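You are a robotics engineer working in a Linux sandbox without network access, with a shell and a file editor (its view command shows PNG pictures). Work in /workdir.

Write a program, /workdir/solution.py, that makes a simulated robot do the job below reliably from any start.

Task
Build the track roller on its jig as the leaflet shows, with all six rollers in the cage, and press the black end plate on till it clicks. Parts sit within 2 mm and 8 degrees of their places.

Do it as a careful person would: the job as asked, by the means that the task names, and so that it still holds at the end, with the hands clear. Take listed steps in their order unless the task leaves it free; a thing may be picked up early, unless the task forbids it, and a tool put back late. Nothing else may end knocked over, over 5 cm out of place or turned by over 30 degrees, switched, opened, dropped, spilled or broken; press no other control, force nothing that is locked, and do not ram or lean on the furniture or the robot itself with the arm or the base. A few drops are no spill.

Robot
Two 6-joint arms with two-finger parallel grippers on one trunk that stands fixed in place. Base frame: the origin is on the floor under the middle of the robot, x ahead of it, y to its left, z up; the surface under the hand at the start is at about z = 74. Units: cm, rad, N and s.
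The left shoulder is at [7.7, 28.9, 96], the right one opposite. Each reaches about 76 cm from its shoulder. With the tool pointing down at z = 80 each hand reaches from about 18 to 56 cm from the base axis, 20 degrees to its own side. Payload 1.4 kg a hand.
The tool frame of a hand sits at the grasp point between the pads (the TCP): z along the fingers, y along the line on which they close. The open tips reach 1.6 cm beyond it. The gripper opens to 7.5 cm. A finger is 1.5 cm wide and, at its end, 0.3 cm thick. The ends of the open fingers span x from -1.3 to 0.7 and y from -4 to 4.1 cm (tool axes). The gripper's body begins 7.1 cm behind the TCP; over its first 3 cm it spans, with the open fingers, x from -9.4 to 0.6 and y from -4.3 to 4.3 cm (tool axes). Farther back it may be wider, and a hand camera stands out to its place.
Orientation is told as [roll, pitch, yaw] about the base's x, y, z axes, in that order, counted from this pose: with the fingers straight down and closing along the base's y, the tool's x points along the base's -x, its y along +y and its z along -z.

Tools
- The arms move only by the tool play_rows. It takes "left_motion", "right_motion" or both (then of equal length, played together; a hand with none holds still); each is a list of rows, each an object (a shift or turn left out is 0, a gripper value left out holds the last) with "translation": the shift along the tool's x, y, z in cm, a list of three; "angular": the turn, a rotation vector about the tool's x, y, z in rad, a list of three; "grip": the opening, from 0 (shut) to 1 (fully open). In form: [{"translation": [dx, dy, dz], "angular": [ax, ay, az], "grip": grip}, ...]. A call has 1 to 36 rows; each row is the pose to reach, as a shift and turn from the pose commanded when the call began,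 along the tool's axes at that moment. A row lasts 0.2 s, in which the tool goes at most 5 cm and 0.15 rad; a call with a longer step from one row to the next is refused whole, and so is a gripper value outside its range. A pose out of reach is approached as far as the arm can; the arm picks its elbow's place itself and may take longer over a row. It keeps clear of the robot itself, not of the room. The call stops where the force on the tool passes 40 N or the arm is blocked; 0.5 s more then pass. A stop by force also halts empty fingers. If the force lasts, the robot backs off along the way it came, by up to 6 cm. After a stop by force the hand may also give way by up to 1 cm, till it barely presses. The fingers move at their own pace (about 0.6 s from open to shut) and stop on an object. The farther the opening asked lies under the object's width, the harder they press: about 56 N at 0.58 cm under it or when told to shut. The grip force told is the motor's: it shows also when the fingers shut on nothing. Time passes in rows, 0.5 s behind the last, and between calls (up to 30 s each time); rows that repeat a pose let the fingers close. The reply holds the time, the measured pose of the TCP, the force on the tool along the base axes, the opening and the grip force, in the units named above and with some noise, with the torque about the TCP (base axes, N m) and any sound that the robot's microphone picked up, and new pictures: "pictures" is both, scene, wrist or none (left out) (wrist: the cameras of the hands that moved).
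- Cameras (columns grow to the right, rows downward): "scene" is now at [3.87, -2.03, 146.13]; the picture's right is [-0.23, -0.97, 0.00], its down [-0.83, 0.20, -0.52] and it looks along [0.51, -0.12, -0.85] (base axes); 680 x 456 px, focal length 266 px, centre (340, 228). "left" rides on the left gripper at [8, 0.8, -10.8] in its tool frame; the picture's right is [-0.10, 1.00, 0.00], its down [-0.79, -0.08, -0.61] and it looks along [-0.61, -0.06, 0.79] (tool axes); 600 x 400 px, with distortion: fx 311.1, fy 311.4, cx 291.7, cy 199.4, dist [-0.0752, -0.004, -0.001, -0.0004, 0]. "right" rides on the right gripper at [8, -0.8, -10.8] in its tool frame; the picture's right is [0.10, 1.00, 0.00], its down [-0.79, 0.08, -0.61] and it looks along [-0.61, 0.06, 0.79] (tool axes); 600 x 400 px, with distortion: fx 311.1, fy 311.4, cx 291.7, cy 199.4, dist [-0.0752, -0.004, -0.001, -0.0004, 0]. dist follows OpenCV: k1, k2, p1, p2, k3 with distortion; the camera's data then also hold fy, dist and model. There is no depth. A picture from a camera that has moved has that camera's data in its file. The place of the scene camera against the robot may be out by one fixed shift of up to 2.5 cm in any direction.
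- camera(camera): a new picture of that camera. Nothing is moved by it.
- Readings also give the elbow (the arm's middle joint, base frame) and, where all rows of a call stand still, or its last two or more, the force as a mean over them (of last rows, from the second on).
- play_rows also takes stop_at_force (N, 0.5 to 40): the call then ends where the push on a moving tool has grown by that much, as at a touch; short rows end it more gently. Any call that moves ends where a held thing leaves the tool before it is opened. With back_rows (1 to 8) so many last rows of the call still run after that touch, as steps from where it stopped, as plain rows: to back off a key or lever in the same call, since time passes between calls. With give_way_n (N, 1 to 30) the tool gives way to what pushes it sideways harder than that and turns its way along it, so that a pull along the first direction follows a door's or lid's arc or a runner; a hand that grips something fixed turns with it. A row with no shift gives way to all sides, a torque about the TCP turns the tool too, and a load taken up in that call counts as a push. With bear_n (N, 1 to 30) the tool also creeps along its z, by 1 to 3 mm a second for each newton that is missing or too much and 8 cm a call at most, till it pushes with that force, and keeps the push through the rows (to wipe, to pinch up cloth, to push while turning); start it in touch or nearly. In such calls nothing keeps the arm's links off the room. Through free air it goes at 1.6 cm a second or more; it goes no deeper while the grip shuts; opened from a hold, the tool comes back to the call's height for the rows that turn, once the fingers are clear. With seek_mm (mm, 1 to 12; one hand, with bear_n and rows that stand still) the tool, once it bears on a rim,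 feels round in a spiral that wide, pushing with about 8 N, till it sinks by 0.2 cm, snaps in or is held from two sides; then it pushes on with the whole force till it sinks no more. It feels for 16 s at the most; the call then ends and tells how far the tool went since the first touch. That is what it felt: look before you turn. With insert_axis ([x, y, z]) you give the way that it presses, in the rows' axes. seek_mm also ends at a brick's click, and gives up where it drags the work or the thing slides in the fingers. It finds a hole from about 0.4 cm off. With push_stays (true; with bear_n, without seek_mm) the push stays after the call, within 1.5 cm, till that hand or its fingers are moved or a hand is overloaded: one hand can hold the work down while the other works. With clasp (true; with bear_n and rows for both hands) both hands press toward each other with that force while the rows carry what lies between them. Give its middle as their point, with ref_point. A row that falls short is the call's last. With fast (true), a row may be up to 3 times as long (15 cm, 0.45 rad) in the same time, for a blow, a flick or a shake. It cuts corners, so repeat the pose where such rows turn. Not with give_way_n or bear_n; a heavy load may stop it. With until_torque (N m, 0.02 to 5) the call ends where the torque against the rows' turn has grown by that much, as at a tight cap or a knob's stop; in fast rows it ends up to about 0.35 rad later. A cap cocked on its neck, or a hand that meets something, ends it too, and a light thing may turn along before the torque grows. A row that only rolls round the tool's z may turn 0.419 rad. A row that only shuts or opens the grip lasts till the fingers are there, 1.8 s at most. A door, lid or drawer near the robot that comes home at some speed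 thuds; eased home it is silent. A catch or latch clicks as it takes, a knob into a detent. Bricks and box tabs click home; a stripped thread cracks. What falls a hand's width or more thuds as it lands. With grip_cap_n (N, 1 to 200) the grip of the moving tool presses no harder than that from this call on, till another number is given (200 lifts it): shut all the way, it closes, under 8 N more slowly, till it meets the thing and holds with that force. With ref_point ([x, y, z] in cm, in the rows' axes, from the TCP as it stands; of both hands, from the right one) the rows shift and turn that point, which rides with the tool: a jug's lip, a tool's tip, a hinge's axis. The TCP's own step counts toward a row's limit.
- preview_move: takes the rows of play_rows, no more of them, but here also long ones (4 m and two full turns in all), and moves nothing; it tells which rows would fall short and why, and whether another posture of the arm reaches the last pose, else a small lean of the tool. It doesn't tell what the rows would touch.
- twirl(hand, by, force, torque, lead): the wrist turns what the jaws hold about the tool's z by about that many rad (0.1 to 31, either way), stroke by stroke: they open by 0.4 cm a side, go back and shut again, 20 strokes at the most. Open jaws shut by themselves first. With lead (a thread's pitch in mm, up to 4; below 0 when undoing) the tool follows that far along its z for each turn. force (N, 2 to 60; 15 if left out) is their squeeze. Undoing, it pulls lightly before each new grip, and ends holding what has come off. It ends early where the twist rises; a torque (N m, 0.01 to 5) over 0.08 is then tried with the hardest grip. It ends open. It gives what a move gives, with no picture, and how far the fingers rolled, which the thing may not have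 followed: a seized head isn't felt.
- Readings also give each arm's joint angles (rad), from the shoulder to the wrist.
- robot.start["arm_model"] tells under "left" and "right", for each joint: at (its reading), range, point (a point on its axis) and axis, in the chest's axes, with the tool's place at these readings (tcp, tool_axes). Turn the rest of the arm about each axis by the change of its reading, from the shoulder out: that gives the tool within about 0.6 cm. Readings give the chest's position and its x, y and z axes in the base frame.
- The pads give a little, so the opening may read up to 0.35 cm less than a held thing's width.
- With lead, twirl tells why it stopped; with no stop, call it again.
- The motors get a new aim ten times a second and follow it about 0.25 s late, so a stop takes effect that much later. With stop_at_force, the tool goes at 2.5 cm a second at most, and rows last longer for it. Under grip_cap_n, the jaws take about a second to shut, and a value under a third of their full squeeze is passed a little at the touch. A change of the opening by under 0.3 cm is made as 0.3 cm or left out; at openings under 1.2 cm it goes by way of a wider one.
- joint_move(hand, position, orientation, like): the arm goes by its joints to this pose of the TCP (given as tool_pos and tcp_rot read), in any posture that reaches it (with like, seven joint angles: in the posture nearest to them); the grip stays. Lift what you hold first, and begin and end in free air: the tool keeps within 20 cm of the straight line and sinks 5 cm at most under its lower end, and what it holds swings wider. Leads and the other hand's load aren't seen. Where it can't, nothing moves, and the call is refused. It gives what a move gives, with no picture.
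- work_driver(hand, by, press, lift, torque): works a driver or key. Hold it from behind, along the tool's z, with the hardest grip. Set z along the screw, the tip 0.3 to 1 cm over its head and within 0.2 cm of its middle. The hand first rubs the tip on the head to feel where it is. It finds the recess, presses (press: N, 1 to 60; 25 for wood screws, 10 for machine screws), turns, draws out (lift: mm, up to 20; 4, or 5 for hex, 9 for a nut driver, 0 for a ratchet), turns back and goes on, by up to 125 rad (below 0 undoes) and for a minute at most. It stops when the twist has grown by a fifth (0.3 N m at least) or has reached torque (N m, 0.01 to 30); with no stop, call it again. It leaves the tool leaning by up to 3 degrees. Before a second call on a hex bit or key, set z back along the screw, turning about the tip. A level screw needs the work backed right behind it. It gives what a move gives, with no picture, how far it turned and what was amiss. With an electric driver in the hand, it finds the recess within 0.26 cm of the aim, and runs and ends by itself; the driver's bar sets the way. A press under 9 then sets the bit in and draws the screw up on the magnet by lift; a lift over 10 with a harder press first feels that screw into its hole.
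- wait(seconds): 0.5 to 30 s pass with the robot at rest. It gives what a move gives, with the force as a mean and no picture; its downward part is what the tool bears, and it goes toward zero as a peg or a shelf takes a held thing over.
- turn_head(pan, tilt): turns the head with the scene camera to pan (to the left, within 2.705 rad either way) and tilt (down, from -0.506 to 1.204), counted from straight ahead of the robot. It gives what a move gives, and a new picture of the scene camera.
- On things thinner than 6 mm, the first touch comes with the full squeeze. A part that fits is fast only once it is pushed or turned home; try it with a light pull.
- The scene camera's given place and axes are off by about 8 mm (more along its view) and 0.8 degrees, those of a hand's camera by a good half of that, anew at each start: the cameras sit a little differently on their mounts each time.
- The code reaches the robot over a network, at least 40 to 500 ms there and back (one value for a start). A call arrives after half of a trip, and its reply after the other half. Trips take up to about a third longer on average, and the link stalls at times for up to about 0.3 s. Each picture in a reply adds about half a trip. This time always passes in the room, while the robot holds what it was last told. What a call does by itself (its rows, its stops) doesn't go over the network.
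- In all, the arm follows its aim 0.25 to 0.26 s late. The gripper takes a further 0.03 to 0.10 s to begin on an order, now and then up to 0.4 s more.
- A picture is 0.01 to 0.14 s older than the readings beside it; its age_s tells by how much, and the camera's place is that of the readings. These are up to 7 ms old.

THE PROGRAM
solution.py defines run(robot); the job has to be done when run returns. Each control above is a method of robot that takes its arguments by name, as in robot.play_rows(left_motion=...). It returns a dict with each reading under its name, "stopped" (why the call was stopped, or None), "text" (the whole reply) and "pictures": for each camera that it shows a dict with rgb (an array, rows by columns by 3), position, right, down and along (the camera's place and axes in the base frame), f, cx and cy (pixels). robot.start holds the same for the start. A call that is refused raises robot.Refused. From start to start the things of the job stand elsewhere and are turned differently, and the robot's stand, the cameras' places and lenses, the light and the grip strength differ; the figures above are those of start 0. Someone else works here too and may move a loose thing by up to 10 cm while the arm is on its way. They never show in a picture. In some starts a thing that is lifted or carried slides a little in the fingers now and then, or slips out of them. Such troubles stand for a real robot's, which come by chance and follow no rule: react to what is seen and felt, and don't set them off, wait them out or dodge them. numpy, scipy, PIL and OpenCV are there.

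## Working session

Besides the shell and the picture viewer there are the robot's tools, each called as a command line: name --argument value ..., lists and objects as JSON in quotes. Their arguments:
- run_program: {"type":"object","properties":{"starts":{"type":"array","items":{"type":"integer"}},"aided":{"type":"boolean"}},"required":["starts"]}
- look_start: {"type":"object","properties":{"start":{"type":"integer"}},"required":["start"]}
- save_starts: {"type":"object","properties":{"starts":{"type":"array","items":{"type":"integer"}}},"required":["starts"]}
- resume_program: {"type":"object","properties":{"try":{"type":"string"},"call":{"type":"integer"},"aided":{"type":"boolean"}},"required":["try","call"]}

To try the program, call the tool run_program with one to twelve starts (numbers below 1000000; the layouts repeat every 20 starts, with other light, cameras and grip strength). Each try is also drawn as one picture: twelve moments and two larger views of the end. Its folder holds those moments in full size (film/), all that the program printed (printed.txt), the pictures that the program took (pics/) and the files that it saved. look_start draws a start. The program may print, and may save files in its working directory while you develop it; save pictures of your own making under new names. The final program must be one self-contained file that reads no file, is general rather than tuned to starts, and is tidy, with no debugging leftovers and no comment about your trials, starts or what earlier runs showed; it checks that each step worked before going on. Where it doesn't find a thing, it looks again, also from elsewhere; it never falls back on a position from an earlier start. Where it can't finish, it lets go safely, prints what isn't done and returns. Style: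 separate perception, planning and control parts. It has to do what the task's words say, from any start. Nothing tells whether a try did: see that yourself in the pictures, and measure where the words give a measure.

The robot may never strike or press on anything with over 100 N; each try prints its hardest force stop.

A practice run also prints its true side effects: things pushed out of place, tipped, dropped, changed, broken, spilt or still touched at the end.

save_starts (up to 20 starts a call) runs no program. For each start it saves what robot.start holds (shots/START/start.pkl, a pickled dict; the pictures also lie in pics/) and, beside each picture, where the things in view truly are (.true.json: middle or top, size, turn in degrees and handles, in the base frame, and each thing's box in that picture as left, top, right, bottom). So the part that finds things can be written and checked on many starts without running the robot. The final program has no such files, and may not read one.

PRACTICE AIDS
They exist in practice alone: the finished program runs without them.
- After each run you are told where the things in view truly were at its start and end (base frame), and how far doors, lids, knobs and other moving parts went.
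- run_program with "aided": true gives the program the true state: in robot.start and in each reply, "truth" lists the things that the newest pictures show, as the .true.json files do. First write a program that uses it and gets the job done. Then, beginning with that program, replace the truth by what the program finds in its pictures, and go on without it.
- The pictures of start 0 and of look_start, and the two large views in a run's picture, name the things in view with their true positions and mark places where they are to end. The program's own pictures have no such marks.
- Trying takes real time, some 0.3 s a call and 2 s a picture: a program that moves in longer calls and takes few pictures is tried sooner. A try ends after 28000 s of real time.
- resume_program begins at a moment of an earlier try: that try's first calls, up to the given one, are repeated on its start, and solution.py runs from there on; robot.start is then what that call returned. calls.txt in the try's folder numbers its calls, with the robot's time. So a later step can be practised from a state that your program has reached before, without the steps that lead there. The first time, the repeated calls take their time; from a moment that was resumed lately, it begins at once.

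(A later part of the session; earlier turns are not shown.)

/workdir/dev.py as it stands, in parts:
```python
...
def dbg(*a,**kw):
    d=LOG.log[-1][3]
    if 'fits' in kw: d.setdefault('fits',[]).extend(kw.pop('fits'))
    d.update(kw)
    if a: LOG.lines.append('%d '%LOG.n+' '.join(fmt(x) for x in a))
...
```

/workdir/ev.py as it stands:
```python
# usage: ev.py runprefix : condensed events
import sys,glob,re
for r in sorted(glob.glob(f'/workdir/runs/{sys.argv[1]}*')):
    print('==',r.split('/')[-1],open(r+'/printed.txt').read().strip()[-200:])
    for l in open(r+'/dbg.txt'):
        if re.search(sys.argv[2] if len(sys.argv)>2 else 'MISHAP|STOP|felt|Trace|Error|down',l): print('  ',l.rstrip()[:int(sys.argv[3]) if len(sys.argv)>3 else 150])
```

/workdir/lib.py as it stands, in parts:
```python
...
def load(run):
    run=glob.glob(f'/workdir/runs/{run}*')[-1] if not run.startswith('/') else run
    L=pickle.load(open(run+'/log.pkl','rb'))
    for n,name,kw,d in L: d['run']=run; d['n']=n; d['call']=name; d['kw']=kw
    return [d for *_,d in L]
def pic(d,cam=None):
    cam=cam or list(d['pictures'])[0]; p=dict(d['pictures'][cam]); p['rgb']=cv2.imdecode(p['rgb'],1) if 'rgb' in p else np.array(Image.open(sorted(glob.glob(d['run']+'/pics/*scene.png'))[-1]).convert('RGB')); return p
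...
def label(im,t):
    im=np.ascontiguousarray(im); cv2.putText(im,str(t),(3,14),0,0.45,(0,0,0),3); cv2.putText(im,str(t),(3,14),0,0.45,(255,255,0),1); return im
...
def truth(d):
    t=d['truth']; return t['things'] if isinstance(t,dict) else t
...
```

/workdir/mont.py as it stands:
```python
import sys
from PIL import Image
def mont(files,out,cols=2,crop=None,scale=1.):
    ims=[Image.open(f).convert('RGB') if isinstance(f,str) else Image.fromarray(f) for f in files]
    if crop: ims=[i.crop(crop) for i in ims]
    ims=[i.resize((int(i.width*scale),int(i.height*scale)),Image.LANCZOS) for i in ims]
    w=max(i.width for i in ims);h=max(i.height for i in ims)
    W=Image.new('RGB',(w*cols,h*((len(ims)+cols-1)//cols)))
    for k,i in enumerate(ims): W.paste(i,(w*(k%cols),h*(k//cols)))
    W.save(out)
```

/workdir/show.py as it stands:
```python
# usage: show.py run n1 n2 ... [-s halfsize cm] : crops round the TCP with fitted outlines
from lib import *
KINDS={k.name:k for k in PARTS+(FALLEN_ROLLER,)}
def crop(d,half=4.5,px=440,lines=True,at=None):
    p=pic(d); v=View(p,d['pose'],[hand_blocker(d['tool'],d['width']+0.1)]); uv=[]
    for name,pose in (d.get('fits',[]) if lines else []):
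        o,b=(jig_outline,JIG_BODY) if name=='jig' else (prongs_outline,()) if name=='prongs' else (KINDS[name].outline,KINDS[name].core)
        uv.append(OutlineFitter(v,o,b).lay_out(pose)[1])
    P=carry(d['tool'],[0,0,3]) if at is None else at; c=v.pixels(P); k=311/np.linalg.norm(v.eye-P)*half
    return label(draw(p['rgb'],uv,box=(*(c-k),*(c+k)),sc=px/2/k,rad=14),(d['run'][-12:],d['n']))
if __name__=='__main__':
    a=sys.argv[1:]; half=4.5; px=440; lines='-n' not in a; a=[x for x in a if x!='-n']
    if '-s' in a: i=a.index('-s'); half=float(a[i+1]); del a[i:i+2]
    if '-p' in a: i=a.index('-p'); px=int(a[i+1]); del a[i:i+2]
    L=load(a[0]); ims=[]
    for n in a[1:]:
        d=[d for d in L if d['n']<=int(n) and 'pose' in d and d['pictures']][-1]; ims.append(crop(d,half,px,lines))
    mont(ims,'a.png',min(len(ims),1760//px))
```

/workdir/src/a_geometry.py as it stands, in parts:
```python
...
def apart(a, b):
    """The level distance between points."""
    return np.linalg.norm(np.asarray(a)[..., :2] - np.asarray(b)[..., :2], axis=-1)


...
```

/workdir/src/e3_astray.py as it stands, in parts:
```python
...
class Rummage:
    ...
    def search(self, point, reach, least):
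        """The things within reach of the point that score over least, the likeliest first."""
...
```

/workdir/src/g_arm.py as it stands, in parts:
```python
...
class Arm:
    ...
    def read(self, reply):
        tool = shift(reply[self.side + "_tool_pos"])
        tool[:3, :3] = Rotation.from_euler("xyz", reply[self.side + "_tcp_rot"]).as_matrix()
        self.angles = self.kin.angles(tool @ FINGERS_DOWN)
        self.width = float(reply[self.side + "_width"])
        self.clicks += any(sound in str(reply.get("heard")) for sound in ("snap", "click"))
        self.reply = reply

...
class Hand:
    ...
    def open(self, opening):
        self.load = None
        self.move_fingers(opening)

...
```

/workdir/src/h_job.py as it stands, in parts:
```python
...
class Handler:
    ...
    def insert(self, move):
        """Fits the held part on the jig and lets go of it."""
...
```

```bash
cd /workdir && cat lib.py | head -60; python ev.py 027_start249 'DROPPED|rummage|RESCUE|unload|MISHAP|STOP' 170 | tail -22; python ev.py 027_start255 'DROPPED|rummage|RESCUE|unload|MISHAP|STOP' 170; python ev.py 027_start245 '.' 170 | sed -n '/DROPPED/,$p' | head -40
```

```text
import glob,pickle,json,sys,time
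from PIL import Image
from mont import mont
for f in sorted(glob.glob('/workdir/src/*.py')): exec(compile(open(f).read(),f,'exec'))
np.set_printoptions(precision=3,suppress=True,linewidth=170)
def load(run):
    run=glob.glob(f'/workdir/runs/{run}*')[-1] if not run.startswith('/') else run
    L=pickle.load(open(run+'/log.pkl','rb'))
    for n,name,kw,d in L: d['run']=run; d['n']=n; d['call']=name; d['kw']=kw
    return [d for *_,d in L]
def pic(d,cam=None):
    cam=cam or list(d['pictures'])[0]; p=dict(d['pictures'][cam]); p['rgb']=cv2.imdecode(p['rgb'],1) if 'rgb' in p else np.array(Image.open(sorted(glob.glob(d['run']+'/pics/*scene.png'))[-1]).convert('RGB')); return p
def grey(a,lo,hi): return np.repeat((255*ramp(a,lo,hi)).astype(np.uint8)[...,None],3,2)
def draw(rgb,uvs,box=None,sc=3,cols=((255,0,0),(0,255,0),(255,0,255),(0,255,255),(255,255,0)),gain=1,rad=16):
    x0,y0,x1,y1=[int(v) for v in (box if box is not None else (0,0,rgb.shape[1],rgb.shape[0]))]
    M=np.array([[sc,0,-sc*x0],[0,sc,-sc*y0]],float)
    im=cv2.warpAffine((255*(rgb/255.)**(1/gain)).astype(np.uint8),M,(int((x1-x0)*sc),int((y1-y0)*sc)),flags=cv2.INTER_CUBIC)
    for k,uv in enumerate(uvs):
        for u in np.reshape(uv,(-1,2)):
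            if np.all(np.abs(u)<5000): cv2.circle(im,(int(round((u[0]-x0)*sc*16)),int(round((u[1]-y0)*sc*16))),rad,cols[k%len(cols)],-1,cv2.LINE_AA,4)
    return im
def label(im,t):
    im=np.ascontiguousarray(im); cv2.putText(im,str(t),(3,14),0,0.45,(0,0,0),3); cv2.putText(im,str(t),(3,14),0,0.45,(255,255,0),1); return im
RUNS=sorted(glob.glob('/workdir/runs/01[12]_*'))
def readq(K,d,side):
    T=shift(d[side+'_tool_pos']); T[:3,:3]=Rotation.from_euler('xyz',d[side+'_tcp_rot']).as_matrix(); return K.angles(T@FINGERS_DOWN)
def truth(d):
    t=d['truth']; return t['things'] if isinstance(t,dict) else t
def hovers():
    CAL=pickle.load(open('/workdir/cal.pkl','rb'))
    for run in RUNS:
        L=load(run); b=[t for d in L if 'truth' in d for t in truth(d) if t['name']=='roller block'][0]
        J=upright(np.r_[b['centre'][:2],74],np.radians(b['yaw']+90))@shift([1.5,13.5,0])
        if run.endswith('103'): J=upright([33.8,-1.5,74])
        to=CAL[run]['jig']@invert(J)
        for d in L:
            if isinstance(d['tag'],tuple) and d['pictures']:
                side=list(d['pictures'])[0]; K=Kinematics(L[0],side); A=ArmModel(K,CAL[run][side][0]); A.errors=CAL[run][side][1]; q=readq(K,d,side); p=pic(d)
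                ts=[t for t in truth(d) if t['name']==d['tag'][1] and apart(t['centre'],d['tag'][2])<0.5]
                if not ts: continue
                t=ts[0]; foot=carry(to,np.r_[t['centre'][:2],74.8 if t['foot_top_z'][0]>74.5 else 74])
                yield dict(run=run[-3:],side=side,p=p,view=View(p,A.camera(q)),tool=A.tool(q),name=t['name']+(' lying' if t['tilt']>45 else ''),foot=foot,yaw=np.radians(t['yaw'])+heading_of(to),jig=CAL[run]['jig'],n=d['n'])
def dbg(*a,**k): pass
   515 MISHAP test drop
   545 rummage roller 0.11 [[0.11 [3.3 4.4 1.9] 17.10] [0.08 [0.1 -0.2 5.9] 89.86] [0.08 [-3.6 -3.9 1.9] 20.31]]
   565 rummage roller 0.08 []
   582 rummage roller 0.06 []
   604 rummage roller 0.12 [[0.12 [-3.7 -4.4 2.0] 20.15]]
   615 RESCUE roller right shut 0.00 [0.2 0.5 -0.5]
   617 MISHAP the fingers missed the fallen roller
   648 rummage roller 0.11 [[0.11 [-3.5 -4.2 1.9] 12.13] [0.09 [3.3 4.1 2.0] 11.90] [0.08 [-3.6 4.1 1.9] 9.75]]
   669 rummage roller 0.13 [[0.13 [-3.5 -4.0 2.0] 2.01]]
   679 MISHAP the fingers missed the roller
   885 DROPPED roller [0.4 0.2 4.0]
   888 MISHAP test drop
   920 rummage roller 0.15 [[0.15 [-1.8 -3.3 1.5] 79.04] [0.11 [-3.4 4.0 1.9] 7.34] [0.08 [-1.6 0.7 5.0] 83.42]]
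   941 rummage roller 0.17 [[0.17 [-1.8 -3.2 1.3] 83.16]]
   951 RESCUE roller left shut 1.87 [-0.3 -0.3 0.1]
   956   unload 85.58 [47.5 12.2 74.6]
   1044 DROPPED end plate [-0.6 -0.1 1.9]
   1047 MISHAP test drop
   1078 rummage end plate 0.34 [[0.34 [-0.7 -0.2 5.8] 16.44]]
   1095 rummage end plate 0.36 [[0.36 [-0.8 -0.2 5.8] 13.49]]
   1106 RESCUE end plate right shut 5.07 [0.5 1.7 1.2]
   1111   unload 0.88 [31.2 9.5 75.0]
== 027_start255 Not done: no roller is to be found; not fitted: 1 x roller, 1 x end plate.
   86 DROPPED inner race [0.7 0.2 3.6]
   89 MISHAP test drop
   121 rummage inner race 0.30 [[0.30 [3.3 0.0 3.7] 37.61] [0.15 [10.6 1.9 2.1] 2.03]]
   137 rummage inner race 0.28 [[0.28 [3.3 0.0 3.7] 36.25]]
   146 RESCUE inner race left shut 5.09 [1.0 -0.3 1.7]
   151   unload 1.39 [58.4 27.2 76.5]
   210 DROPPED cage [-1.1 -1.0 4.7]
   213 MISHAP test drop
   246 rummage cage 0.18 [[0.18 [-3.9 -4.9 1.5] 161.01] [0.16 [10.5 1.6 1.4] 9.24]]
   263 rummage cage 0.46 [[0.46 [-4.0 -4.9 1.3] 165.13]]
   273 RESCUE cage left shut 4.44 [1.6 -0.9 2.7]
   278   unload 67.31 [25.7 12.3 77.3]
   329 DROPPED tyre [-0.0 0.8 3.8]
   332 MISHAP test drop
   350 MISHAP the fallen roller is out of reach
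   359 MISHAP the roller is no longer there
   585 DROPPED roller [-0.0 0.4 3.0]
   588 MISHAP test drop
   620 rummage roller 0.13 [[0.13 [-0.6 -1.5 5.9] 40.83] [0.11 [-3.4 4.1 1.8] 6.66] [0.09 [-2.0 0.8 4.5] 83.24]]
   638 rummage roller 0.13 [[0.13 [-0.6 -1.6 5.7] 41.42]]
   647 RESCUE roller left shut 1.06 [-1.1 0.4 -1.1]
   652   unload 1.05 [37.6 27.3 75.1]
   699 MISHAP the fallen roller is out of reach
   708 MISHAP the fallen roller is out of reach
   725 MISHAP the fallen roller is out of reach
   852 MISHAP the fallen roller is out of reach
   1103 rummage roller 0.11 [[0.11 [3.4 -3.9 1.9] 8.84] [0.10 [-3.3 4.0 1.9] 7.36] [0.09 [3.7 4.3 2.0] 12.82]]
   1125 rummage roller 0.12 [[0.12 [3.4 -4.5 2.0] 20.93]]
   1136 RESCUE roller right shut 0.00 [-1.4 -0.7 -3.3]
   1138 MISHAP the fingers missed the fallen roller
   1170 rummage roller 0.12 [[0.12 [3.4 -3.9 1.9] 10.05] [0.09 [-2.0 0.8 4.5] 80.54] [0.08 [-3.3 4.1 1.9] 6.48]]
   1191 rummage roller 0.12 [[0.12 [3.4 -4.4 1.9] 14.48]]
   1200 RESCUE roller left shut 0.00 [-0.2 1.5 -2.1]
   1202 MISHAP the fingers missed the fallen roller
   1234 rummage roller 0.11 [[0.11 [-3.5 4.1 1.8] 7.27] [0.09 [3.3 -3.9 2.0] 13.68] [0.08 [3.7 4.3 1.9] 11.58]]
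   1260 rummage roller 0.13 [[0.13 [3.4 -4.4 1.9] 17.61]]
   1272 RESCUE roller right shut 0.00 [0.9 1.3 0.6]
   1274 MISHAP the fingers missed the fallen roller
   1306 rummage roller 0.11 [[0.11 [3.3 -4.0 1.9] 9.47] [0.08 [-3.3 4.0 2.0] 6.46] [0.08 [-1.8 0.5 5.3] 19.84]]
   1327 rummage roller 0.12 [[0.12 [3.4 -4.5 2.0] 20.31]]
   1348 rummage roller 0.08 []
   1513 MISHAP the fallen roller is out of reach
   1718 rummage roller 0.13 [[0.13 [-3.3 4.1 1.9] 5.55] [0.08 [3.3 -4.4 1.9] 13.92] [0.07 [-1.6 1.2 5.4] 27.35]]
   1744 rummage roller 0.12 [[0.12 [3.4 -4.5 2.0] 21.51]]
   1761 rummage roller 0.09 []
   80 DROPPED inner race [-0.4 -1.5 5.0]
   83 MISHAP test drop
   88 jig 0.90 0.96 [0.3 -0.0 -0.2 0.3 -0.1 -0.0]
   88 jig 0.90 0.96 [0.3 -0.1 -0.1 0.2 -0.1 -0.0]
   88 work inner race 0.00 0.33 1.00 [-0.0 0.6 -1.9 -0.1 0.2 0.0]
   88 work inner race 1.14 0.22 1.00 [1.1 0.4 10.2 0.1 0.3 -0.0]
   88 work inner race 1.90 0.23 1.00 [2.1 0.6 17.8 0.3 0.5 0.0]
   93 jig 0.96 0.81 [-0.3 -0.6 -0.0 -0.1 0.1 -0.0]
   93 jig 0.96 0.81 [-0.2 -0.5 -0.0 -0.1 0.1 -0.0]
   93 work inner race 0.00 0.29 0.98 [0.6 0.4 -2.6 -0.2 1.7 -0.0]
   93 work inner race 1.14 0.17 0.95 [-0.4 2.0 11.4 -1.4 1.5 0.0]
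   93 work inner race 1.90 0.16 0.93 [-0.1 -0.2 18.6 0.1 -0.4 -0.0]
   97 jig 0.91 0.93 [0.2 -0.2 -0.6 0.2 0.1 -0.1]
   97 jig 0.91 0.93 [0.2 -0.2 -0.5 0.2 0.1 -0.1]
   97 work inner race 0.00 0.22 0.92 [-0.2 -1.0 2.1 0.8 0.2 0.0]
   97 work inner race 1.14 0.30 0.92 [-0.6 0.3 10.1 -1.3 1.3 -0.0]
   97 work inner race 1.90 0.25 0.93 [-0.0 -0.1 18.0 -1.5 -2.4 0.0]
   101 jig 0.90 1.00 [0.1 0.0 -0.1 0.2 -0.1 -0.0]
   101 jig 0.89 1.00 [0.1 -0.0 -0.0 0.2 -0.1 -0.0]
   106 jig 0.96 0.81 [-0.0 -0.3 0.3 -0.1 0.0 -0.0]
   106 jig 0.96 0.81 [-0.0 -0.2 0.3 -0.1 0.0 -0.0]
   110 jig 0.90 0.93 [0.1 -0.4 -0.2 0.1 0.1 0.0]
   110 jig 0.91 0.93 [0.1 -0.4 -0.2 0.1 0.1 0.0]
   114 jig 0.90 0.99 [0.8 0.6 -1.0 -0.1 -0.2 -0.2]
   114 jig 0.90 0.99 [0.7 0.6 -0.9 -0.1 -0.2 -0.2]
   114 rummage inner race 0.21 [[0.21 [7.3 -1.3 2.0] 1.21] [0.11 [-0.1 0.1 2.5] 0.29]]
   118 jig 0.92 0.96 [0.2 0.5 -0.5 0.1 -0.4 -0.1]
   118 recognise inner race [51.2 0.1 74.0] 1.00 []
   122 jig 0.93 1.00 [-0.0 -0.1 -0.1 0.2 -0.0 -0.1]
   122 recognise inner race [43.8 1.5 74.8] 1.00 []
   126 recognise inner race [21.0 25.0 74.0] 0.56 []
   130 recognise inner race [18.0 14.2 74.0] 0.89 [[0.85 [-0.2 -0.2 0.0]]]
   130 locate inner race 0.15 0.88 [-3.3 -7.4 -0.0]
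   134 jig 0.96 0.35 [-1.3 1.6 -1.0 -0.1 -0.2 -0.1]
   134 recognise inner race [17.6 22.0 74.0] 0.86 [[0.73 [0.4 0.0 0.0]]]
   134 locate inner race 0.16 1.00 [4.3 -5.2 -0.0]
   138 recognise inner race [17.6 5.6 74.0] 0.84 [[0.76 [0.2 1.6 0.0]]]
   138 locate inner race 0.14 0.85 [-3.6 -6.3 -0.0]
   144 recognise inner race [17.8 9.4 74.0] 0.88 [[0.83 [0.0 0.8 0.0]]]
   144 locate inner race 0.13 0.82 [-6.1 -3.6 -0.0]
```

```bash
cd /workdir && cat > t48.py <<'E'
# usage: t48.py run n... : whole pictures
from lib import *
L=load(sys.argv[1]); ims=[]
for n in sys.argv[2:]:
    d=[d for d in L if d['n']<=int(n) and d['pictures']][-1]; ims.append(label(pic(d)['rgb'].copy(),d['n']))
mont(ims,'a.png',2)
E
python t48.py 027_start245 101 106 110 114
```

```text
(no output)
```

View /workdir/a.png

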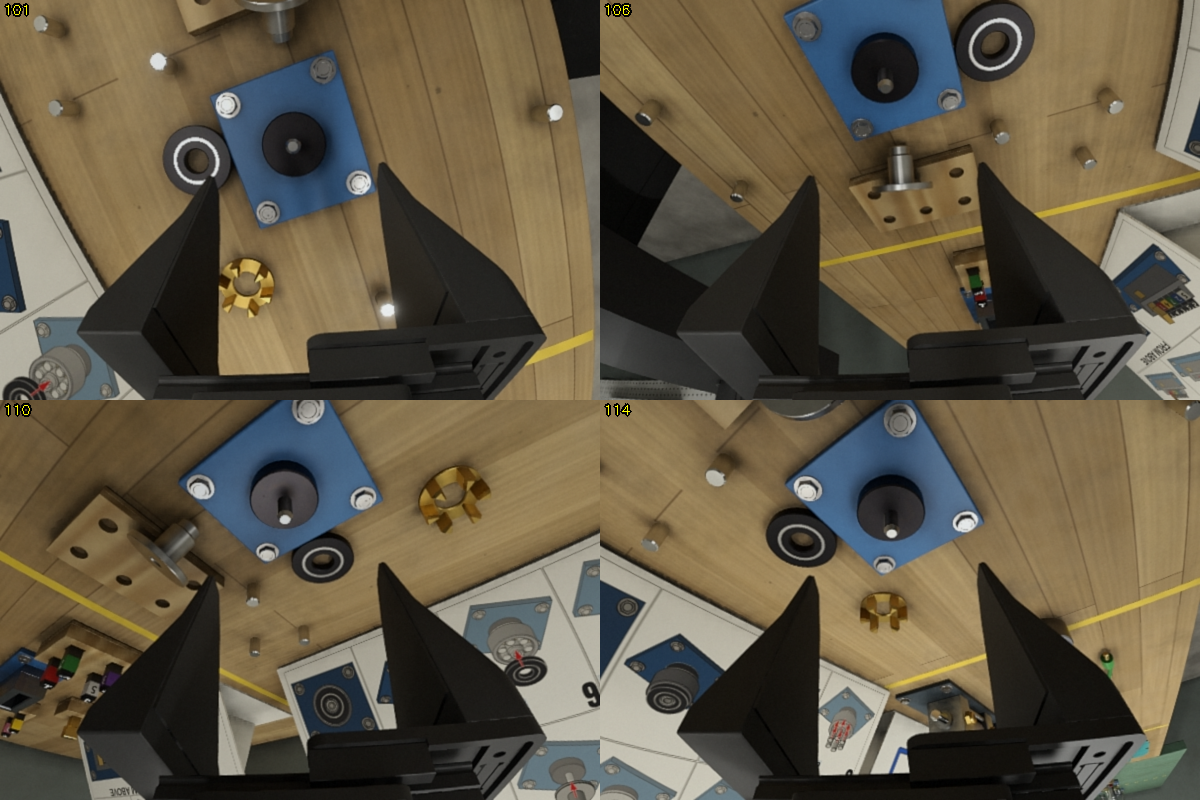

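```bash
cd /workdir && python ev.py 027_start240 'TAKE|shut|  in |felt|caught|MISHAP|rummage|STOP|recognise|down' 150 | awk '$1>496 && $1<1180' | head -120
```

```text
   503 recognise roller [33.7 10.9 74.0] 1.00 [[0.89 [0.4 -0.4 0.0]]]
   504 TAKE fallen roller [34.5 10.5 74.0] left 1.90 [4.8 -21.0] [330.0 53.0]
   513   shut 1.08 [-0.8 0.8 -1.1]
   517   down [36.0 6.4 74.0] [-0.2 1.4 -2.1]
   524 recognise roller [56.0 5.2 74.0] 1.00 [[1.00 [0.0 0.1 0.0]]]
   524 TAKE roller [56.0 5.2 74.0] left 4.60 [210.0 -24.0] [200.0 -24.0]
   532   shut 1.04 [-1.0 0.7 -3.3]
   544   in 0.35 [-0.5 1.5 -0.5] [0.30 0.00 0.60]
   545   in 0.00 [0.3 1.5 1.2] [-1.20 0.50 1.40]
   548   caught 1.04 65.42
   584   in 0.35 [3.8 -3.8 9.0] [-2.00 0.90 5.40]
   585   felt 1.91 [-0.8 -1.1 5.1]
   594   in 0.35 [-0.4 0.7 4.8] [-2.40 -0.70 5.70]
   595   in 0.00 [-0.4 0.5 8.2] [-3.40 -0.60 7.20]
   596   felt -2.02 [-1.5 -0.8 4.7]
   619   in 0.35 [0.2 0.7 1.8] [-1.20 -0.60 3.70]
   620   in 0.00 [0.3 0.6 5.3] [-0.90 0.20 5.70]
   621   felt -4.59 [-1.3 -0.6 4.4]
   647   in 0.35 [0.1 0.2 -1.4] [-0.70 -0.40 1.00]
   648   in 0.00 [0.9 -0.3 0.8] [0.00 -0.10 1.10]
   651   caught 0.00 68.81
   680 rummage roller 0.31 [[0.31 [-2.5 -2.4 1.7] 6.43] [0.13 [-1.9 -2.7 1.9] 38.19] [0.12 [-3.5 -4.0 1.9] 7.51]]
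   684 recognise roller [40.9 -9.0 74.8] 1.00 []
   690 recognise roller [41.5 -9.3 74.8] 1.00 []
   707 rummage roller 0.33 [[0.33 [-2.5 -2.3 1.7] 0.86]]
   707 TAKE roller [40.9 -8.9 74.7] right 5.10 [40.0 50.0] [80.0 50.0]
   723 STOPPED stopped in row 6 (right hand): the force on the tool passed its limit at 44 N (the readings are from after the stop); the commanded pose i
   723 MISHAP the right arm was stopped: stopped in row 6 (right hand): the force on the tool passed its limit at 44 N (the readings are from after the s
   728 recognise roller [32.8 -2.2 74.0] 1.00 [[0.98 [0.0 0.1 0.0]]]
   728 TAKE roller [32.8 -2.2 74.0] right 1.80 [130.0 0.0] [330.0 0.0]
   738   shut 1.04 [-0.7 0.3 -0.9]
   752   in 0.35 [-0.5 -0.7 0.5] [-0.60 -0.20 0.50]
   753   in 0.00 [-0.7 -0.7 3.2] [0.40 -0.20 2.10]
   756   caught 0.00 70.59
   766 recognise roller [36.0 6.4 74.0] 1.00 [[1.00 [0.0 0.3 0.0]]]
   766 TAKE roller [36.1 6.7 74.0] right 1.80 [150.0 0.0] [90.0 0.0]
   776   shut 1.04 [-0.7 0.8 -0.2]
   789   in 0.35 [-0.5 0.2 0.1] [-0.70 -0.10 0.20]
   790   in 0.00 [-0.2 0.4 3.1] [0.70 1.00 4.30]
   793   caught 1.04 76.25
   802   in 0.35 [0.5 0.9 1.0] [-0.90 -0.20 1.00]
   803   in 0.00 [0.6 0.7 1.5] [-0.40 -0.20 0.90]
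   806   caught 0.00 74.56
   821 recognise roller [35.1 -10.7 74.0] 1.00 [[1.00 [-0.1 0.1 0.0]]]
   821 TAKE roller [35.1 -10.7 74.0] right 2.40 [130.0 0.0] [280.0 0.0]
   829   shut 1.04 [-0.0 0.6 -0.4]
   840   in 0.35 [-0.6 0.4 -0.2] [-0.40 -0.20 1.70]
   841   in 0.00 [-0.7 0.2 -0.3] [0.30 0.10 0.20]
   844   caught 0.00 67.74
   853 recognise roller [26.5 -22.5 74.0] 0.99 [[0.99 [-0.2 0.0 0.0]]]
   853 TAKE roller [26.4 -22.6 74.0] right 2.70 [60.0 0.0] [130.0 0.0]
   862   shut 1.04 [0.4 -0.1 -0.4]
   875   in 0.35 [-0.4 -0.1 1.6] [-0.60 1.30 3.50]
   876   in 0.00 [-0.2 -0.2 4.9] [0.20 0.60 5.70]
   879   caught 1.04 73.65
   889   in 0.35 [0.1 0.3 5.0] [-0.50 0.10 5.20]
   890   in 0.00 [0.3 0.0 8.1] [-1.00 0.10 6.70]
   891   felt -1.15 [-1.5 0.9 4.7]
   899   in 0.35 [-0.4 0.3 0.7] [-0.30 0.90 4.00]
   900   in 0.00 [-0.4 0.5 3.9] [0.80 1.60 4.80]
   903   caught 1.04 74.06
   919   in 0.35 [-0.0 0.2 5.8] [-0.20 -0.30 6.30]
   920   felt -0.47 [-1.4 0.8 4.8]
   932   in 0.35 [-0.5 0.1 1.1] [-0.20 0.90 4.40]
   933   in 0.00 [-0.6 0.2 4.4] [0.40 1.00 6.50]
   936   caught 1.08 76.49
   945   in 0.35 [0.1 0.2 5.8] [-1.60 0.30 5.50]
   946   felt -0.58 [-1.3 1.0 4.8]
   947 MISHAP the roller doesn't go in
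   958 recognise roller [26.3 -8.0 74.0] 1.00 [[0.99 [-0.1 -0.3 0.0]]]
   958 TAKE roller [26.2 -8.4 74.0] right 2.80 [80.0 8.0] [330.0 8.0]
   966   shut 1.04 [-0.2 0.7 1.8]
   976   in 0.35 [1.2 0.8 0.3] [-0.20 -0.20 0.40]
   977   in 0.00 [0.4 0.4 0.7] [0.00 0.60 -0.30]
   980   caught 0.00 70.58
   990 recognise roller [60.4 -29.8 74.0] 0.70 [[1.00 [0.0 0.2 0.0]]]
   990 TAKE roller [60.4 -29.6 74.0] right 6.70 [0.0 22.0] [30.0 22.0]
   1001   shut 1.04 [0.3 0.8 0.3]
   1008 MISHAP test drop
   1039 rummage roller 0.22 [[0.22 [-2.6 -2.4 1.7] 0.92] [0.21 [-1.7 -0.4 4.6] 42.13] [0.10 [-2.0 -2.3 2.6] 59.80]]
   1043 recognise roller [40.9 -9.0 74.8] 1.00 [[0.67 [-1.5 -1.3 -0.8]]]
   1060 rummage roller 0.16 [[0.16 [-1.8 -0.4 4.6] 51.14] [0.12 [-2.4 -2.1 3.4] 30.78]]
   1068 RESCUE roller right shut 1.00 [-0.6 -1.5 0.3]
   1080 recognise roller [30.5 -10.1 74.0] 1.00 [[0.99 [-0.2 0.0 0.0]]]
   1080 TAKE roller [30.3 -10.1 74.0] right 3.60 [50.0 8.0] [10.0 8.0]
   1086   shut 1.04 [0.0 0.3 0.3]
   1100   in 0.35 [-0.0 0.2 1.1] [1.30 0.00 3.40]
   1101   in 0.00 [0.1 0.3 4.4] [1.50 0.00 6.40]
   1104   caught 1.04 73.54
   1117   in 0.35 [0.8 -0.0 -0.1] [0.60 -0.60 1.20]
   1118   in 0.00 [0.8 0.2 3.1] [0.10 -0.40 5.50]
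   1121   caught 1.04 73.48
   1134   in 0.35 [-0.8 -0.4 5.2] [0.00 -1.00 6.10]
   1135   felt -1.15 [1.4 0.9 4.7]
   1143   in 0.35 [1.2 0.8 0.5] [0.90 -0.70 1.80]
   1144   in 0.00 [1.2 0.8 3.8] [1.00 0.20 6.10]
   1147   caught 1.04 73.94
   1159   in 0.35 [1.3 -0.2 0.5] [0.00 -0.30 0.70]
   1160   in 0.00 [1.4 0.0 3.1] [0.90 -0.20 4.50]
   1163   caught 1.04 74.23
   1171   in 0.35 [-0.0 0.5 4.7] [0.60 -0.40 6.70]
   1172   in 0.00 [-0.0 0.6 8.0] [1.10 0.00 8.30]
   1173   felt -1.67 [1.4 0.8 4.7]
   1174 MISHAP the roller doesn't go in
```

```bash
cd /workdir && python t48.py 027_start240 465 680 721 940
```

```text
(no output)
```

View /workdir/a.png

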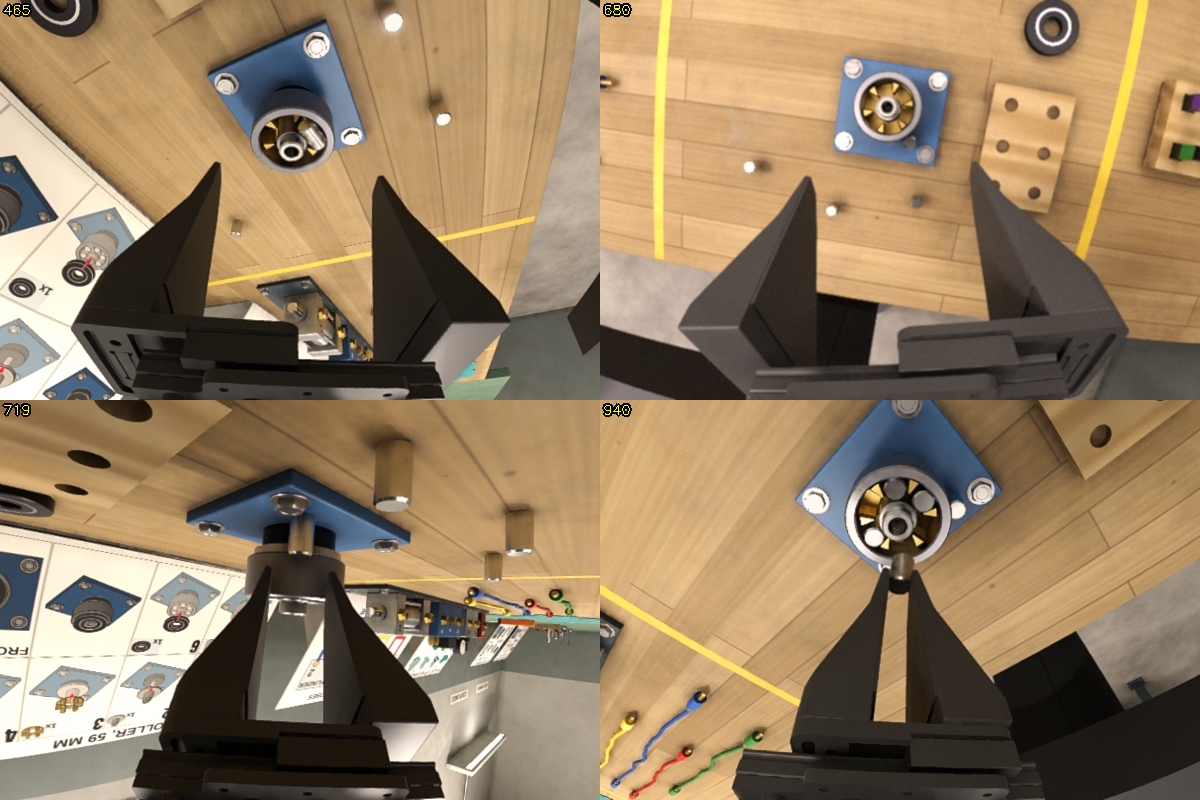

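```bash
cd /workdir && python ev.py 027_start240 '.' 150 | awk '$1>862 && $1<950' | grep -v work | head -70; python show.py 027_start240 874 888 891 898 918 931 944 946 -s 3.3
```

```text
   863 load 0.75 0.50 [-0.2 0.2 -0.0 -0.0 0.0 -0.0]
   867 jig 0.85 0.50 [-0.1 0.2 -0.3 0.4 0.0 0.2]
   867 load 0.89 0.48 [0.7 -0.1 -0.8 0.0 0.2 0.0]
   867 jig 0.83 0.50 [-0.1 0.2 -0.2 0.4 0.0 0.2]
   867 gap 0.47 [0.5 0.4 -0.0]
   867   off [1.5 -1.1 26.7]
   871 load 0.91 0.48 [0.0 -0.1 -0.0 0.0 0.0 0.0]
   871 jig 0.81 0.50 [-0.4 0.0 -0.0 0.2 -0.2 0.2]
   871 gap 0.46 [0.8 0.2 0.0]
   871   off [-0.5 -0.6 15.7]
   874 load 0.80 0.48 [-0.0 -0.0 -0.0 0.0 0.0 -0.0]
   874 jig 0.78 0.50 [-0.1 0.0 -0.2 0.3 -0.3 0.2]
   874 gap 0.42 [0.8 0.4 0.0]
   874   off [0.1 -0.0 16.6]
   875   in 0.35 [-0.4 -0.1 1.6] [-0.60 1.30 3.50]
   876   in 0.00 [-0.2 -0.2 4.9] [0.20 0.60 5.70]
   879   caught 1.04 73.65
   883 jig 0.85 0.52 [-0.1 -0.3 -0.1 0.5 -0.0 0.2]
   883 load 0.66 0.48 [2.1 -0.1 -0.5 0.0 0.2 0.0]
   883 jig 0.85 0.52 [-0.1 -0.3 -0.1 0.5 -0.0 0.2]
   883 gap 0.51 [0.4 0.6 0.0]
   883   off [1.7 -3.7 33.6]
   888 load 0.69 0.46 [0.1 0.0 -0.0 -0.0 0.0 0.0]
   888 jig 0.82 0.50 [-0.1 0.0 -0.1 0.2 -0.2 0.2]
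   888 gap 0.48 [0.4 0.7 -0.0]
   888   off [0.2 -0.4 15.7]
   889   in 0.35 [0.1 0.3 5.0] [-0.50 0.10 5.20]
   890   in 0.00 [0.3 0.0 8.1] [-1.00 0.10 6.70]
   891 load 0.57 0.48 [0.1 0.1 -0.0 -0.0 0.0 0.0]
   891 jig 0.81 0.48 [0.3 -0.3 -0.9 0.3 -0.2 0.1]
   891   felt -1.15 [-1.5 0.9 4.7]
   895 load 0.55 0.46 [0.0 0.0 -0.0 -0.0 0.0 0.0]
   895 jig 0.85 0.51 [-0.2 0.0 0.1 0.3 -0.1 0.1]
   895 gap 0.52 [0.3 0.5 -0.0]
   895   off [0.0 -2.7 31.8]
   898 load 0.56 0.48 [0.0 0.1 -0.0 -0.0 0.0 -0.0]
   898 jig 0.79 0.50 [-0.3 -0.2 -0.2 0.2 -0.2 0.3]
   898 gap 0.46 [0.8 0.4 0.0]
   898   off [-0.4 -0.3 16.2]
   899   in 0.35 [-0.4 0.3 0.7] [-0.30 0.90 4.00]
   900   in 0.00 [-0.4 0.5 3.9] [0.80 1.60 4.80]
   903   caught 1.04 74.06
   907 jig 0.86 0.52 [-0.4 -0.1 0.0 0.4 -0.1 0.1]
   907 load 0.78 0.42 [-0.2 -0.1 -0.5 0.0 0.1 0.0]
   907 jig 0.86 0.52 [-0.4 -0.1 0.0 0.4 -0.1 0.1]
   907 gap 0.52 [-0.0 0.6 0.0]
   907   off [-0.2 -2.8 33.9]
   913 load 0.76 0.48 [0.0 -0.1 -0.0 0.0 0.0 0.0]
   913 jig 0.78 0.50 [-0.1 -0.0 -0.2 0.2 -0.3 0.1]
   913 gap 0.42 [0.1 0.6 -0.0]
   913   off [0.8 -0.8 16.2]
   918 load 0.76 0.48 [-0.0 -0.0 -0.0 0.0 0.0 0.0]
   918 jig 0.81 0.51 [-0.3 -0.1 -0.2 0.2 -0.2 0.3]
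   918 gap 0.46 [-0.1 0.7 -0.0]
   918   off [-0.5 -0.1 16.6]
   919   in 0.35 [-0.0 0.2 5.8] [-0.20 -0.30 6.30]
   920 load 0.70 0.48 [0.0 0.0 -0.0 -0.0 0.0 0.0]
   920 jig 0.80 0.50 [-0.1 -0.2 -0.6 0.3 -0.2 0.2]
   920   felt -0.47 [-1.4 0.8 4.8]
   924 load 0.58 0.48 [-0.1 0.0 -0.0 -0.0 0.0 0.0]
   924 jig 0.82 0.51 [-0.3 0.1 -0.1 0.4 -0.2 0.1]
   924 gap 0.55 [0.1 0.3 0.0]
   924   off [0.4 -3.3 33.4]
   927 load 0.72 0.48 [0.1 -0.0 -0.0 0.0 0.0 -0.0]
   927 jig 0.82 0.52 [-0.3 0.7 -0.8 0.1 0.2 0.0]
   927 gap 0.54 [-0.6 0.5 -0.0]
   927   off [-0.3 1.7 16.2]
   929 load 0.72 0.48 [-0.0 0.0 -0.0 0.0 0.0 -0.0]
   929 jig 0.82 0.50 [-0.2 -0.0 -0.3 0.2 -0.2 0.2]
   929 gap 0.49 [-0.2 0.9 -0.0]
```

View /workdir/a.png

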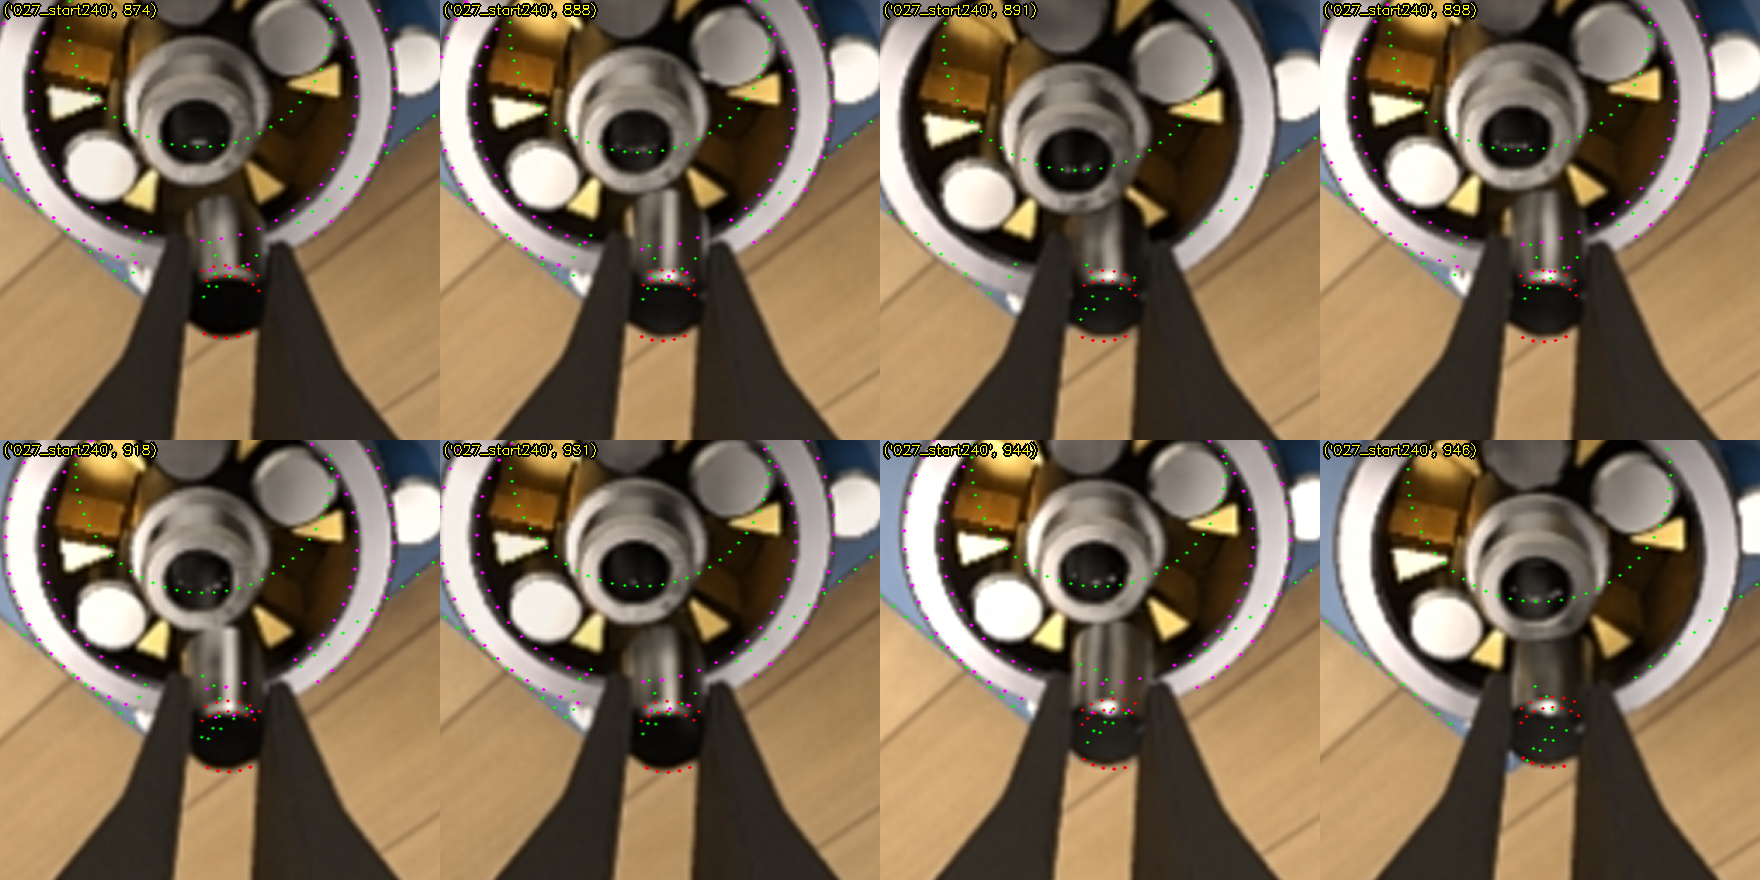

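```bash
cd /workdir && cat > t49.py <<'E'
from lib import *
L=load(sys.argv[1])
for n in sys.argv[2:]:
    d=[d for d in L if d['n']<=int(n) and d['pictures']][-1]; T=truth(d)
    r=[t for t in T if t['name']=='flanged inner race'][0]; c=np.array(r['centre'])
    print(d['n'],[(t['name'][-6:],np.round(np.array(t['centre'])-c*[1,1,0],2).tolist(),t['tilt'],t['yaw']) for t in T if apart(t['centre'],c)<3.2 and 'jig' not in t['name']])
E
python t49.py 027_start240 874 888 891 918 920 944 946 | cut -c1-420; python - <<'E'
import sys; sys.path.insert(0,'/workdir')
from lib import *
L=load('027_start240'); d=[d for d in L if d['n']==874][0]; print(truth(d)[0])
E
```

```text
874 [('r race', [0.0, 0.0, 77.8], 0, -37.0), ('s cage', [0.0, 0.0, 77.4], 0, -159.0), ('l tyre', [0.0, 0.1, 77.7], 0, -31.0), ('roller', [1.3, -1.0, 77.8], 0, 95.0), ('roller', [0.2, 1.8, 77.8], 0, 60.0), ('roller', [-1.5, 0.9, 80.5], 0, 51.0), ('roller', [-0.3, -1.6, 77.8], 0, 23.0)]
888 [('r race', [0.0, 0.0, 77.8], 0, -37.0), ('s cage', [0.0, 0.0, 77.4], 0, -158.0), ('l tyre', [0.0, 0.1, 77.7], 0, -31.0), ('roller', [1.3, -1.0, 77.8], 0, 95.0), ('roller', [0.2, 1.8, 77.8], 0, 60.0), ('roller', [-1.3, 0.7, 80.5], 6, 50.0), ('roller', [-0.3, -1.6, 77.8], 0, 23.0)]
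891 [('r race', [0.0, 0.0, 77.8], 0, -37.0), ('s cage', [0.0, 0.0, 77.4], 0, -159.0), ('l tyre', [0.0, 0.1, 77.7], 0, -31.0), ('roller', [1.3, -1.0, 77.8], 0, 95.0), ('roller', [0.2, 1.8, 77.8], 0, 60.0), ('roller', [-1.4, 0.7, 79.9], 6, 51.0), ('roller', [-0.3, -1.6, 77.8], 0, 23.0)]
918 [('r race', [0.0, 0.0, 77.8], 0, -37.0), ('s cage', [0.0, 0.0, 77.4], 0, -157.0), ('l tyre', [0.0, 0.1, 77.7], 0, -31.0), ('roller', [1.3, -1.0, 77.8], 0, 97.0), ('roller', [0.1, 1.7, 77.8], 0, 61.0), ('roller', [-1.3, 0.7, 80.5], 4, 48.0), ('roller', [-0.3, -1.7, 77.8], 0, 24.0)]
920 [('r race', [0.0, 0.0, 77.8], 0, -37.0), ('s cage', [0.0, 0.0, 77.4], 0, -157.0), ('l tyre', [0.0, 0.1, 77.7], 0, -31.0), ('roller', [1.3, -1.0, 77.8], 0, 97.0), ('roller', [0.1, 1.7, 77.8], 0, 61.0), ('roller', [-1.3, 0.8, 79.9], 4, 48.0), ('roller', [-0.3, -1.7, 77.8], 0, 24.0)]
944 [('r race', [0.0, 0.0, 77.8], 0, -37.0), ('s cage', [-0.1, 0.0, 77.4], 0, -157.0), ('l tyre', [-0.1, 0.0, 77.7], 0, -30.0), ('roller', [1.3, -1.0, 77.8], 0, 97.0), ('roller', [0.1, 1.7, 77.8], 0, 62.0), ('roller', [-1.2, 0.9, 80.5], 9, 49.0), ('roller', [-0.3, -1.7, 77.8], 0, 24.0)]
946 [('r race', [0.0, 0.0, 77.8], 0, -37.0), ('s cage', [-0.1, 0.0, 77.4], 0, -157.0), ('l tyre', [-0.1, 0.0, 77.7], 0, -31.0), ('roller', [1.3, -1.0, 77.8], 0, 97.0), ('roller', [0.1, 1.7, 77.8], 0, 62.0), ('roller', [-1.3, 0.9, 79.8], 9, 50.0), ('roller', [-0.3, -1.7, 77.8], 0, 24.0)]
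{'name': 'flanged inner race', 'centre': [43.8, -6.5, 77.8], 'size': [5.2, 5.2, 3.7], 'yaw': -37.0, 'tilt': 0, 'foot_top_z': [76.0, 79.7]}
```

```bash
cd /workdir && cat > t50.py <<'E'
import glob,re,sys,numpy as np
tot=[]
for r in sorted(glob.glob('/workdir/runs/'+sys.argv[1]+'*')):
    try: lines=open(r+'/dbg.txt').read().split('\n')
    except: continue
    cur=None; out=[]
    for l in lines:
        w=l.split()
        if len(w)<2: continue
        if w[1]=='TAKE':
            if cur and cur[1]: out.append(cur)
            m=re.search(r'(left|right) \S+ \[\S+ (\S+)\]',l); cur=[m.group(1)[0]+m.group(2)[:-2],[]] if w[2]=='roller' else None
        elif cur is not None:
            n=[float(x) for x in re.findall(r'-?\d+\.?\d*',l)]
            if w[1]=='in':
                if n[1]>0: cur[1].append('')
                cur[1][-1]='%.1f/%.0f'%(n[4],n[7])+('^' if n[1]>0 else '')
            if w[1]=='felt': cur[1][-1]+='f%.0f'%n[1]
            if w[1]=='caught': cur[1][-1]+='C' if n[1]>0.7 else '+'
    if cur and cur[1]: out.append(cur)
    print(r[-12:],' | '.join(c[0]+' '+' '.join(c[1]) for c in out)[:600])
E
python t50.py 024; python t50.py 025; python t50.py 027
```

```text
024_start103 l0 0.1/0+ | l0 0.7/-0+ | l0 0.6/0+ | l0 -0.3/-0+ | r0 0.6/1+ | r0 0.3/1+
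024_start104 r0 1.2/1+ | r0 1.0/0+ | r0 -0.2/0+ | r0 -0.0/1+ | l-12 1.9/4+
024_start109 l0 0.3/2+ | l0 -0.6/2+ | l8 0.8/0+ | r0 0.1/0+ | r0 0.4/1+ | r0 1.6/1+
024_start115 l0 6.1/7^f-0 0.4/3+ | l0 0.8/1+ | l0 0.5/0+ | l0 0.3/1+ | l29 0.6/1+ | l8 0.3/1+
024_start128 r-12 5.8/3f-10+ | r0 0.1/1+ | r0 0.5/1+ | r0 -0.1/3+ | l0 7.9/8f-2 7.9/6f-2 -0.3/0+ | r-12 -0.1/1+
024_start134 l-12 5.2/5^f-1 -1.0/1+ | l8 0.5/1+ | r-12 -1.6/1+ | r29 6.3/4^f0 -0.6/1C 11.8/7^f6 1.6/1+ | l8 0.7/0+ | l15 -0.6/0+
025_start104 r0 1.3/1+ | r0 -0.1/0+ | r0 0.1/2+ | r0 -0.0/0+ | r-33 -0.2/0+ | l-12 -0.6/2+
025_start120 r0 0.0/4+ | r-12 0.6/1+ | r0 -0.4/1+ | r0 0.5/1+ | l-24 2.0/3+ | r22 5.9/4^f-0 0.6/1+
025_start121 r-12 2.5/2+ | r0 -0.4/2+ | l0 -0.1/4+ | l0 -0.3/1+ | r0 5.6/3f-10+ | r8 6.4/1^f1 6.8/5^f1 0.5/0+
025_start122 r0 0.0/1+ | r0 -0.4/1+ | r0 0.2/1+ | r0 1.0/1+ | l0 0.4/0+ | l0 0.2/1+
025_start125 l0 1.4/1+ | r-12 2.5/2+ | r-24 2.8/4+ | r29 7.0/5^f1 -1.3/-0+ | l0 0.7/1+ | l8 6.6/8^f0 -1.0/1+
025_start126 r0 0.3/0+ | r0 0.7/1+ | r-12 0.5/1+ | r0 -1.6/2+ | r-12 -1.6/0+ | r8 0.6/1+
025_start127 l0 0.9/1+ | l0 0.9/0+ | l0 1.0/0+ | r-12 3.7/4+ | l0 0.8/-0+ | r8 1.8/0+
025_start130 l0 -0.1/-0+ | l0 2.0/1+ | l0 0.5/1+ | l0 -1.0/-0+ | l8 -0.6/4+ | l29 -0.2/0+
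025_start131 l0 -0.3/1+ | l0 0.5/0+ | l0 -0.7/3+ | l0 -0.5/1+ | l22 7.4/6^f1 1.6/1+ | l15 0.1/0+
025_start144 
027_start240 l-24 1.2/1C 9.0/5^f2 8.2/7f-2 5.3/6f-5 0.8/1+ | r0 3.2/2+ | r0 3.1/4C 1.5/1+ | r0 -0.3/0+ | r0 4.9/6C 8.1/7f-1 3.9/5C 5.8/6^f-0 4.4/6C 5.8/6^f-1 | r8 0.7/-0+ | r8 4.4/6C 3.1/6C 5.2/6^f-1 3.8/6C 3.1/4C 8.0/8f-2 | l-12 3.1/5C 6.9/6f-3 1.6/5C 6.1/5f-4 1.2/4C 5.3/4f-5 | l-12 5.1/5f-5 5.2/5f-5 5.2/5f-5 4.9/6C 8.1/5f-2 5.6/5f-4 | r8 3.3/5C 2.3/4C 7.5/6f-2 7.5/6f-2 7.4/7f-2 7.6/8f-2 | r8 4.7/6C 5.6/5^f-1 3.9/6C 3.0/3C 7.7/8f-2 3.8/7C | r8 4.9/7C 6.7/7^f0 2.5/2C 11.3/8^f5 6.2/7^f0 6.2/7^f-0 | r8 4.5/6C 3.3/5C 6.1/2f-4 2.2/4C 0.7/2C 5.5/6f-4 | l-33 4.2/2C 2.8/2C 1.2/3C 4.2/5+ | r8 3.8/6C 8.1/8f-1 4.5/6
027_start241 l0 0.6/0+ | r0 -1.1/5+ | r29 0.5/1+ | l0 -0.1/0+ | r0 3.1/4C -0.0/1+
027_start245 
027_start246 
027_start249 r0 5.1/7^f-1 0.2/3+ | r-12 0.7/2+ | r0 1.5/2+ | l0 1.0/3+ | l8 2.4/-0+ | l-12 4.5/6+
027_start255 l-12 -1.3/1+ | l0 7.7/8f-2 7.6/6f-2 0.2/0+ | l0 -0.3/1+ | r-33 0.8/2+ | l0 1.7/1+
```

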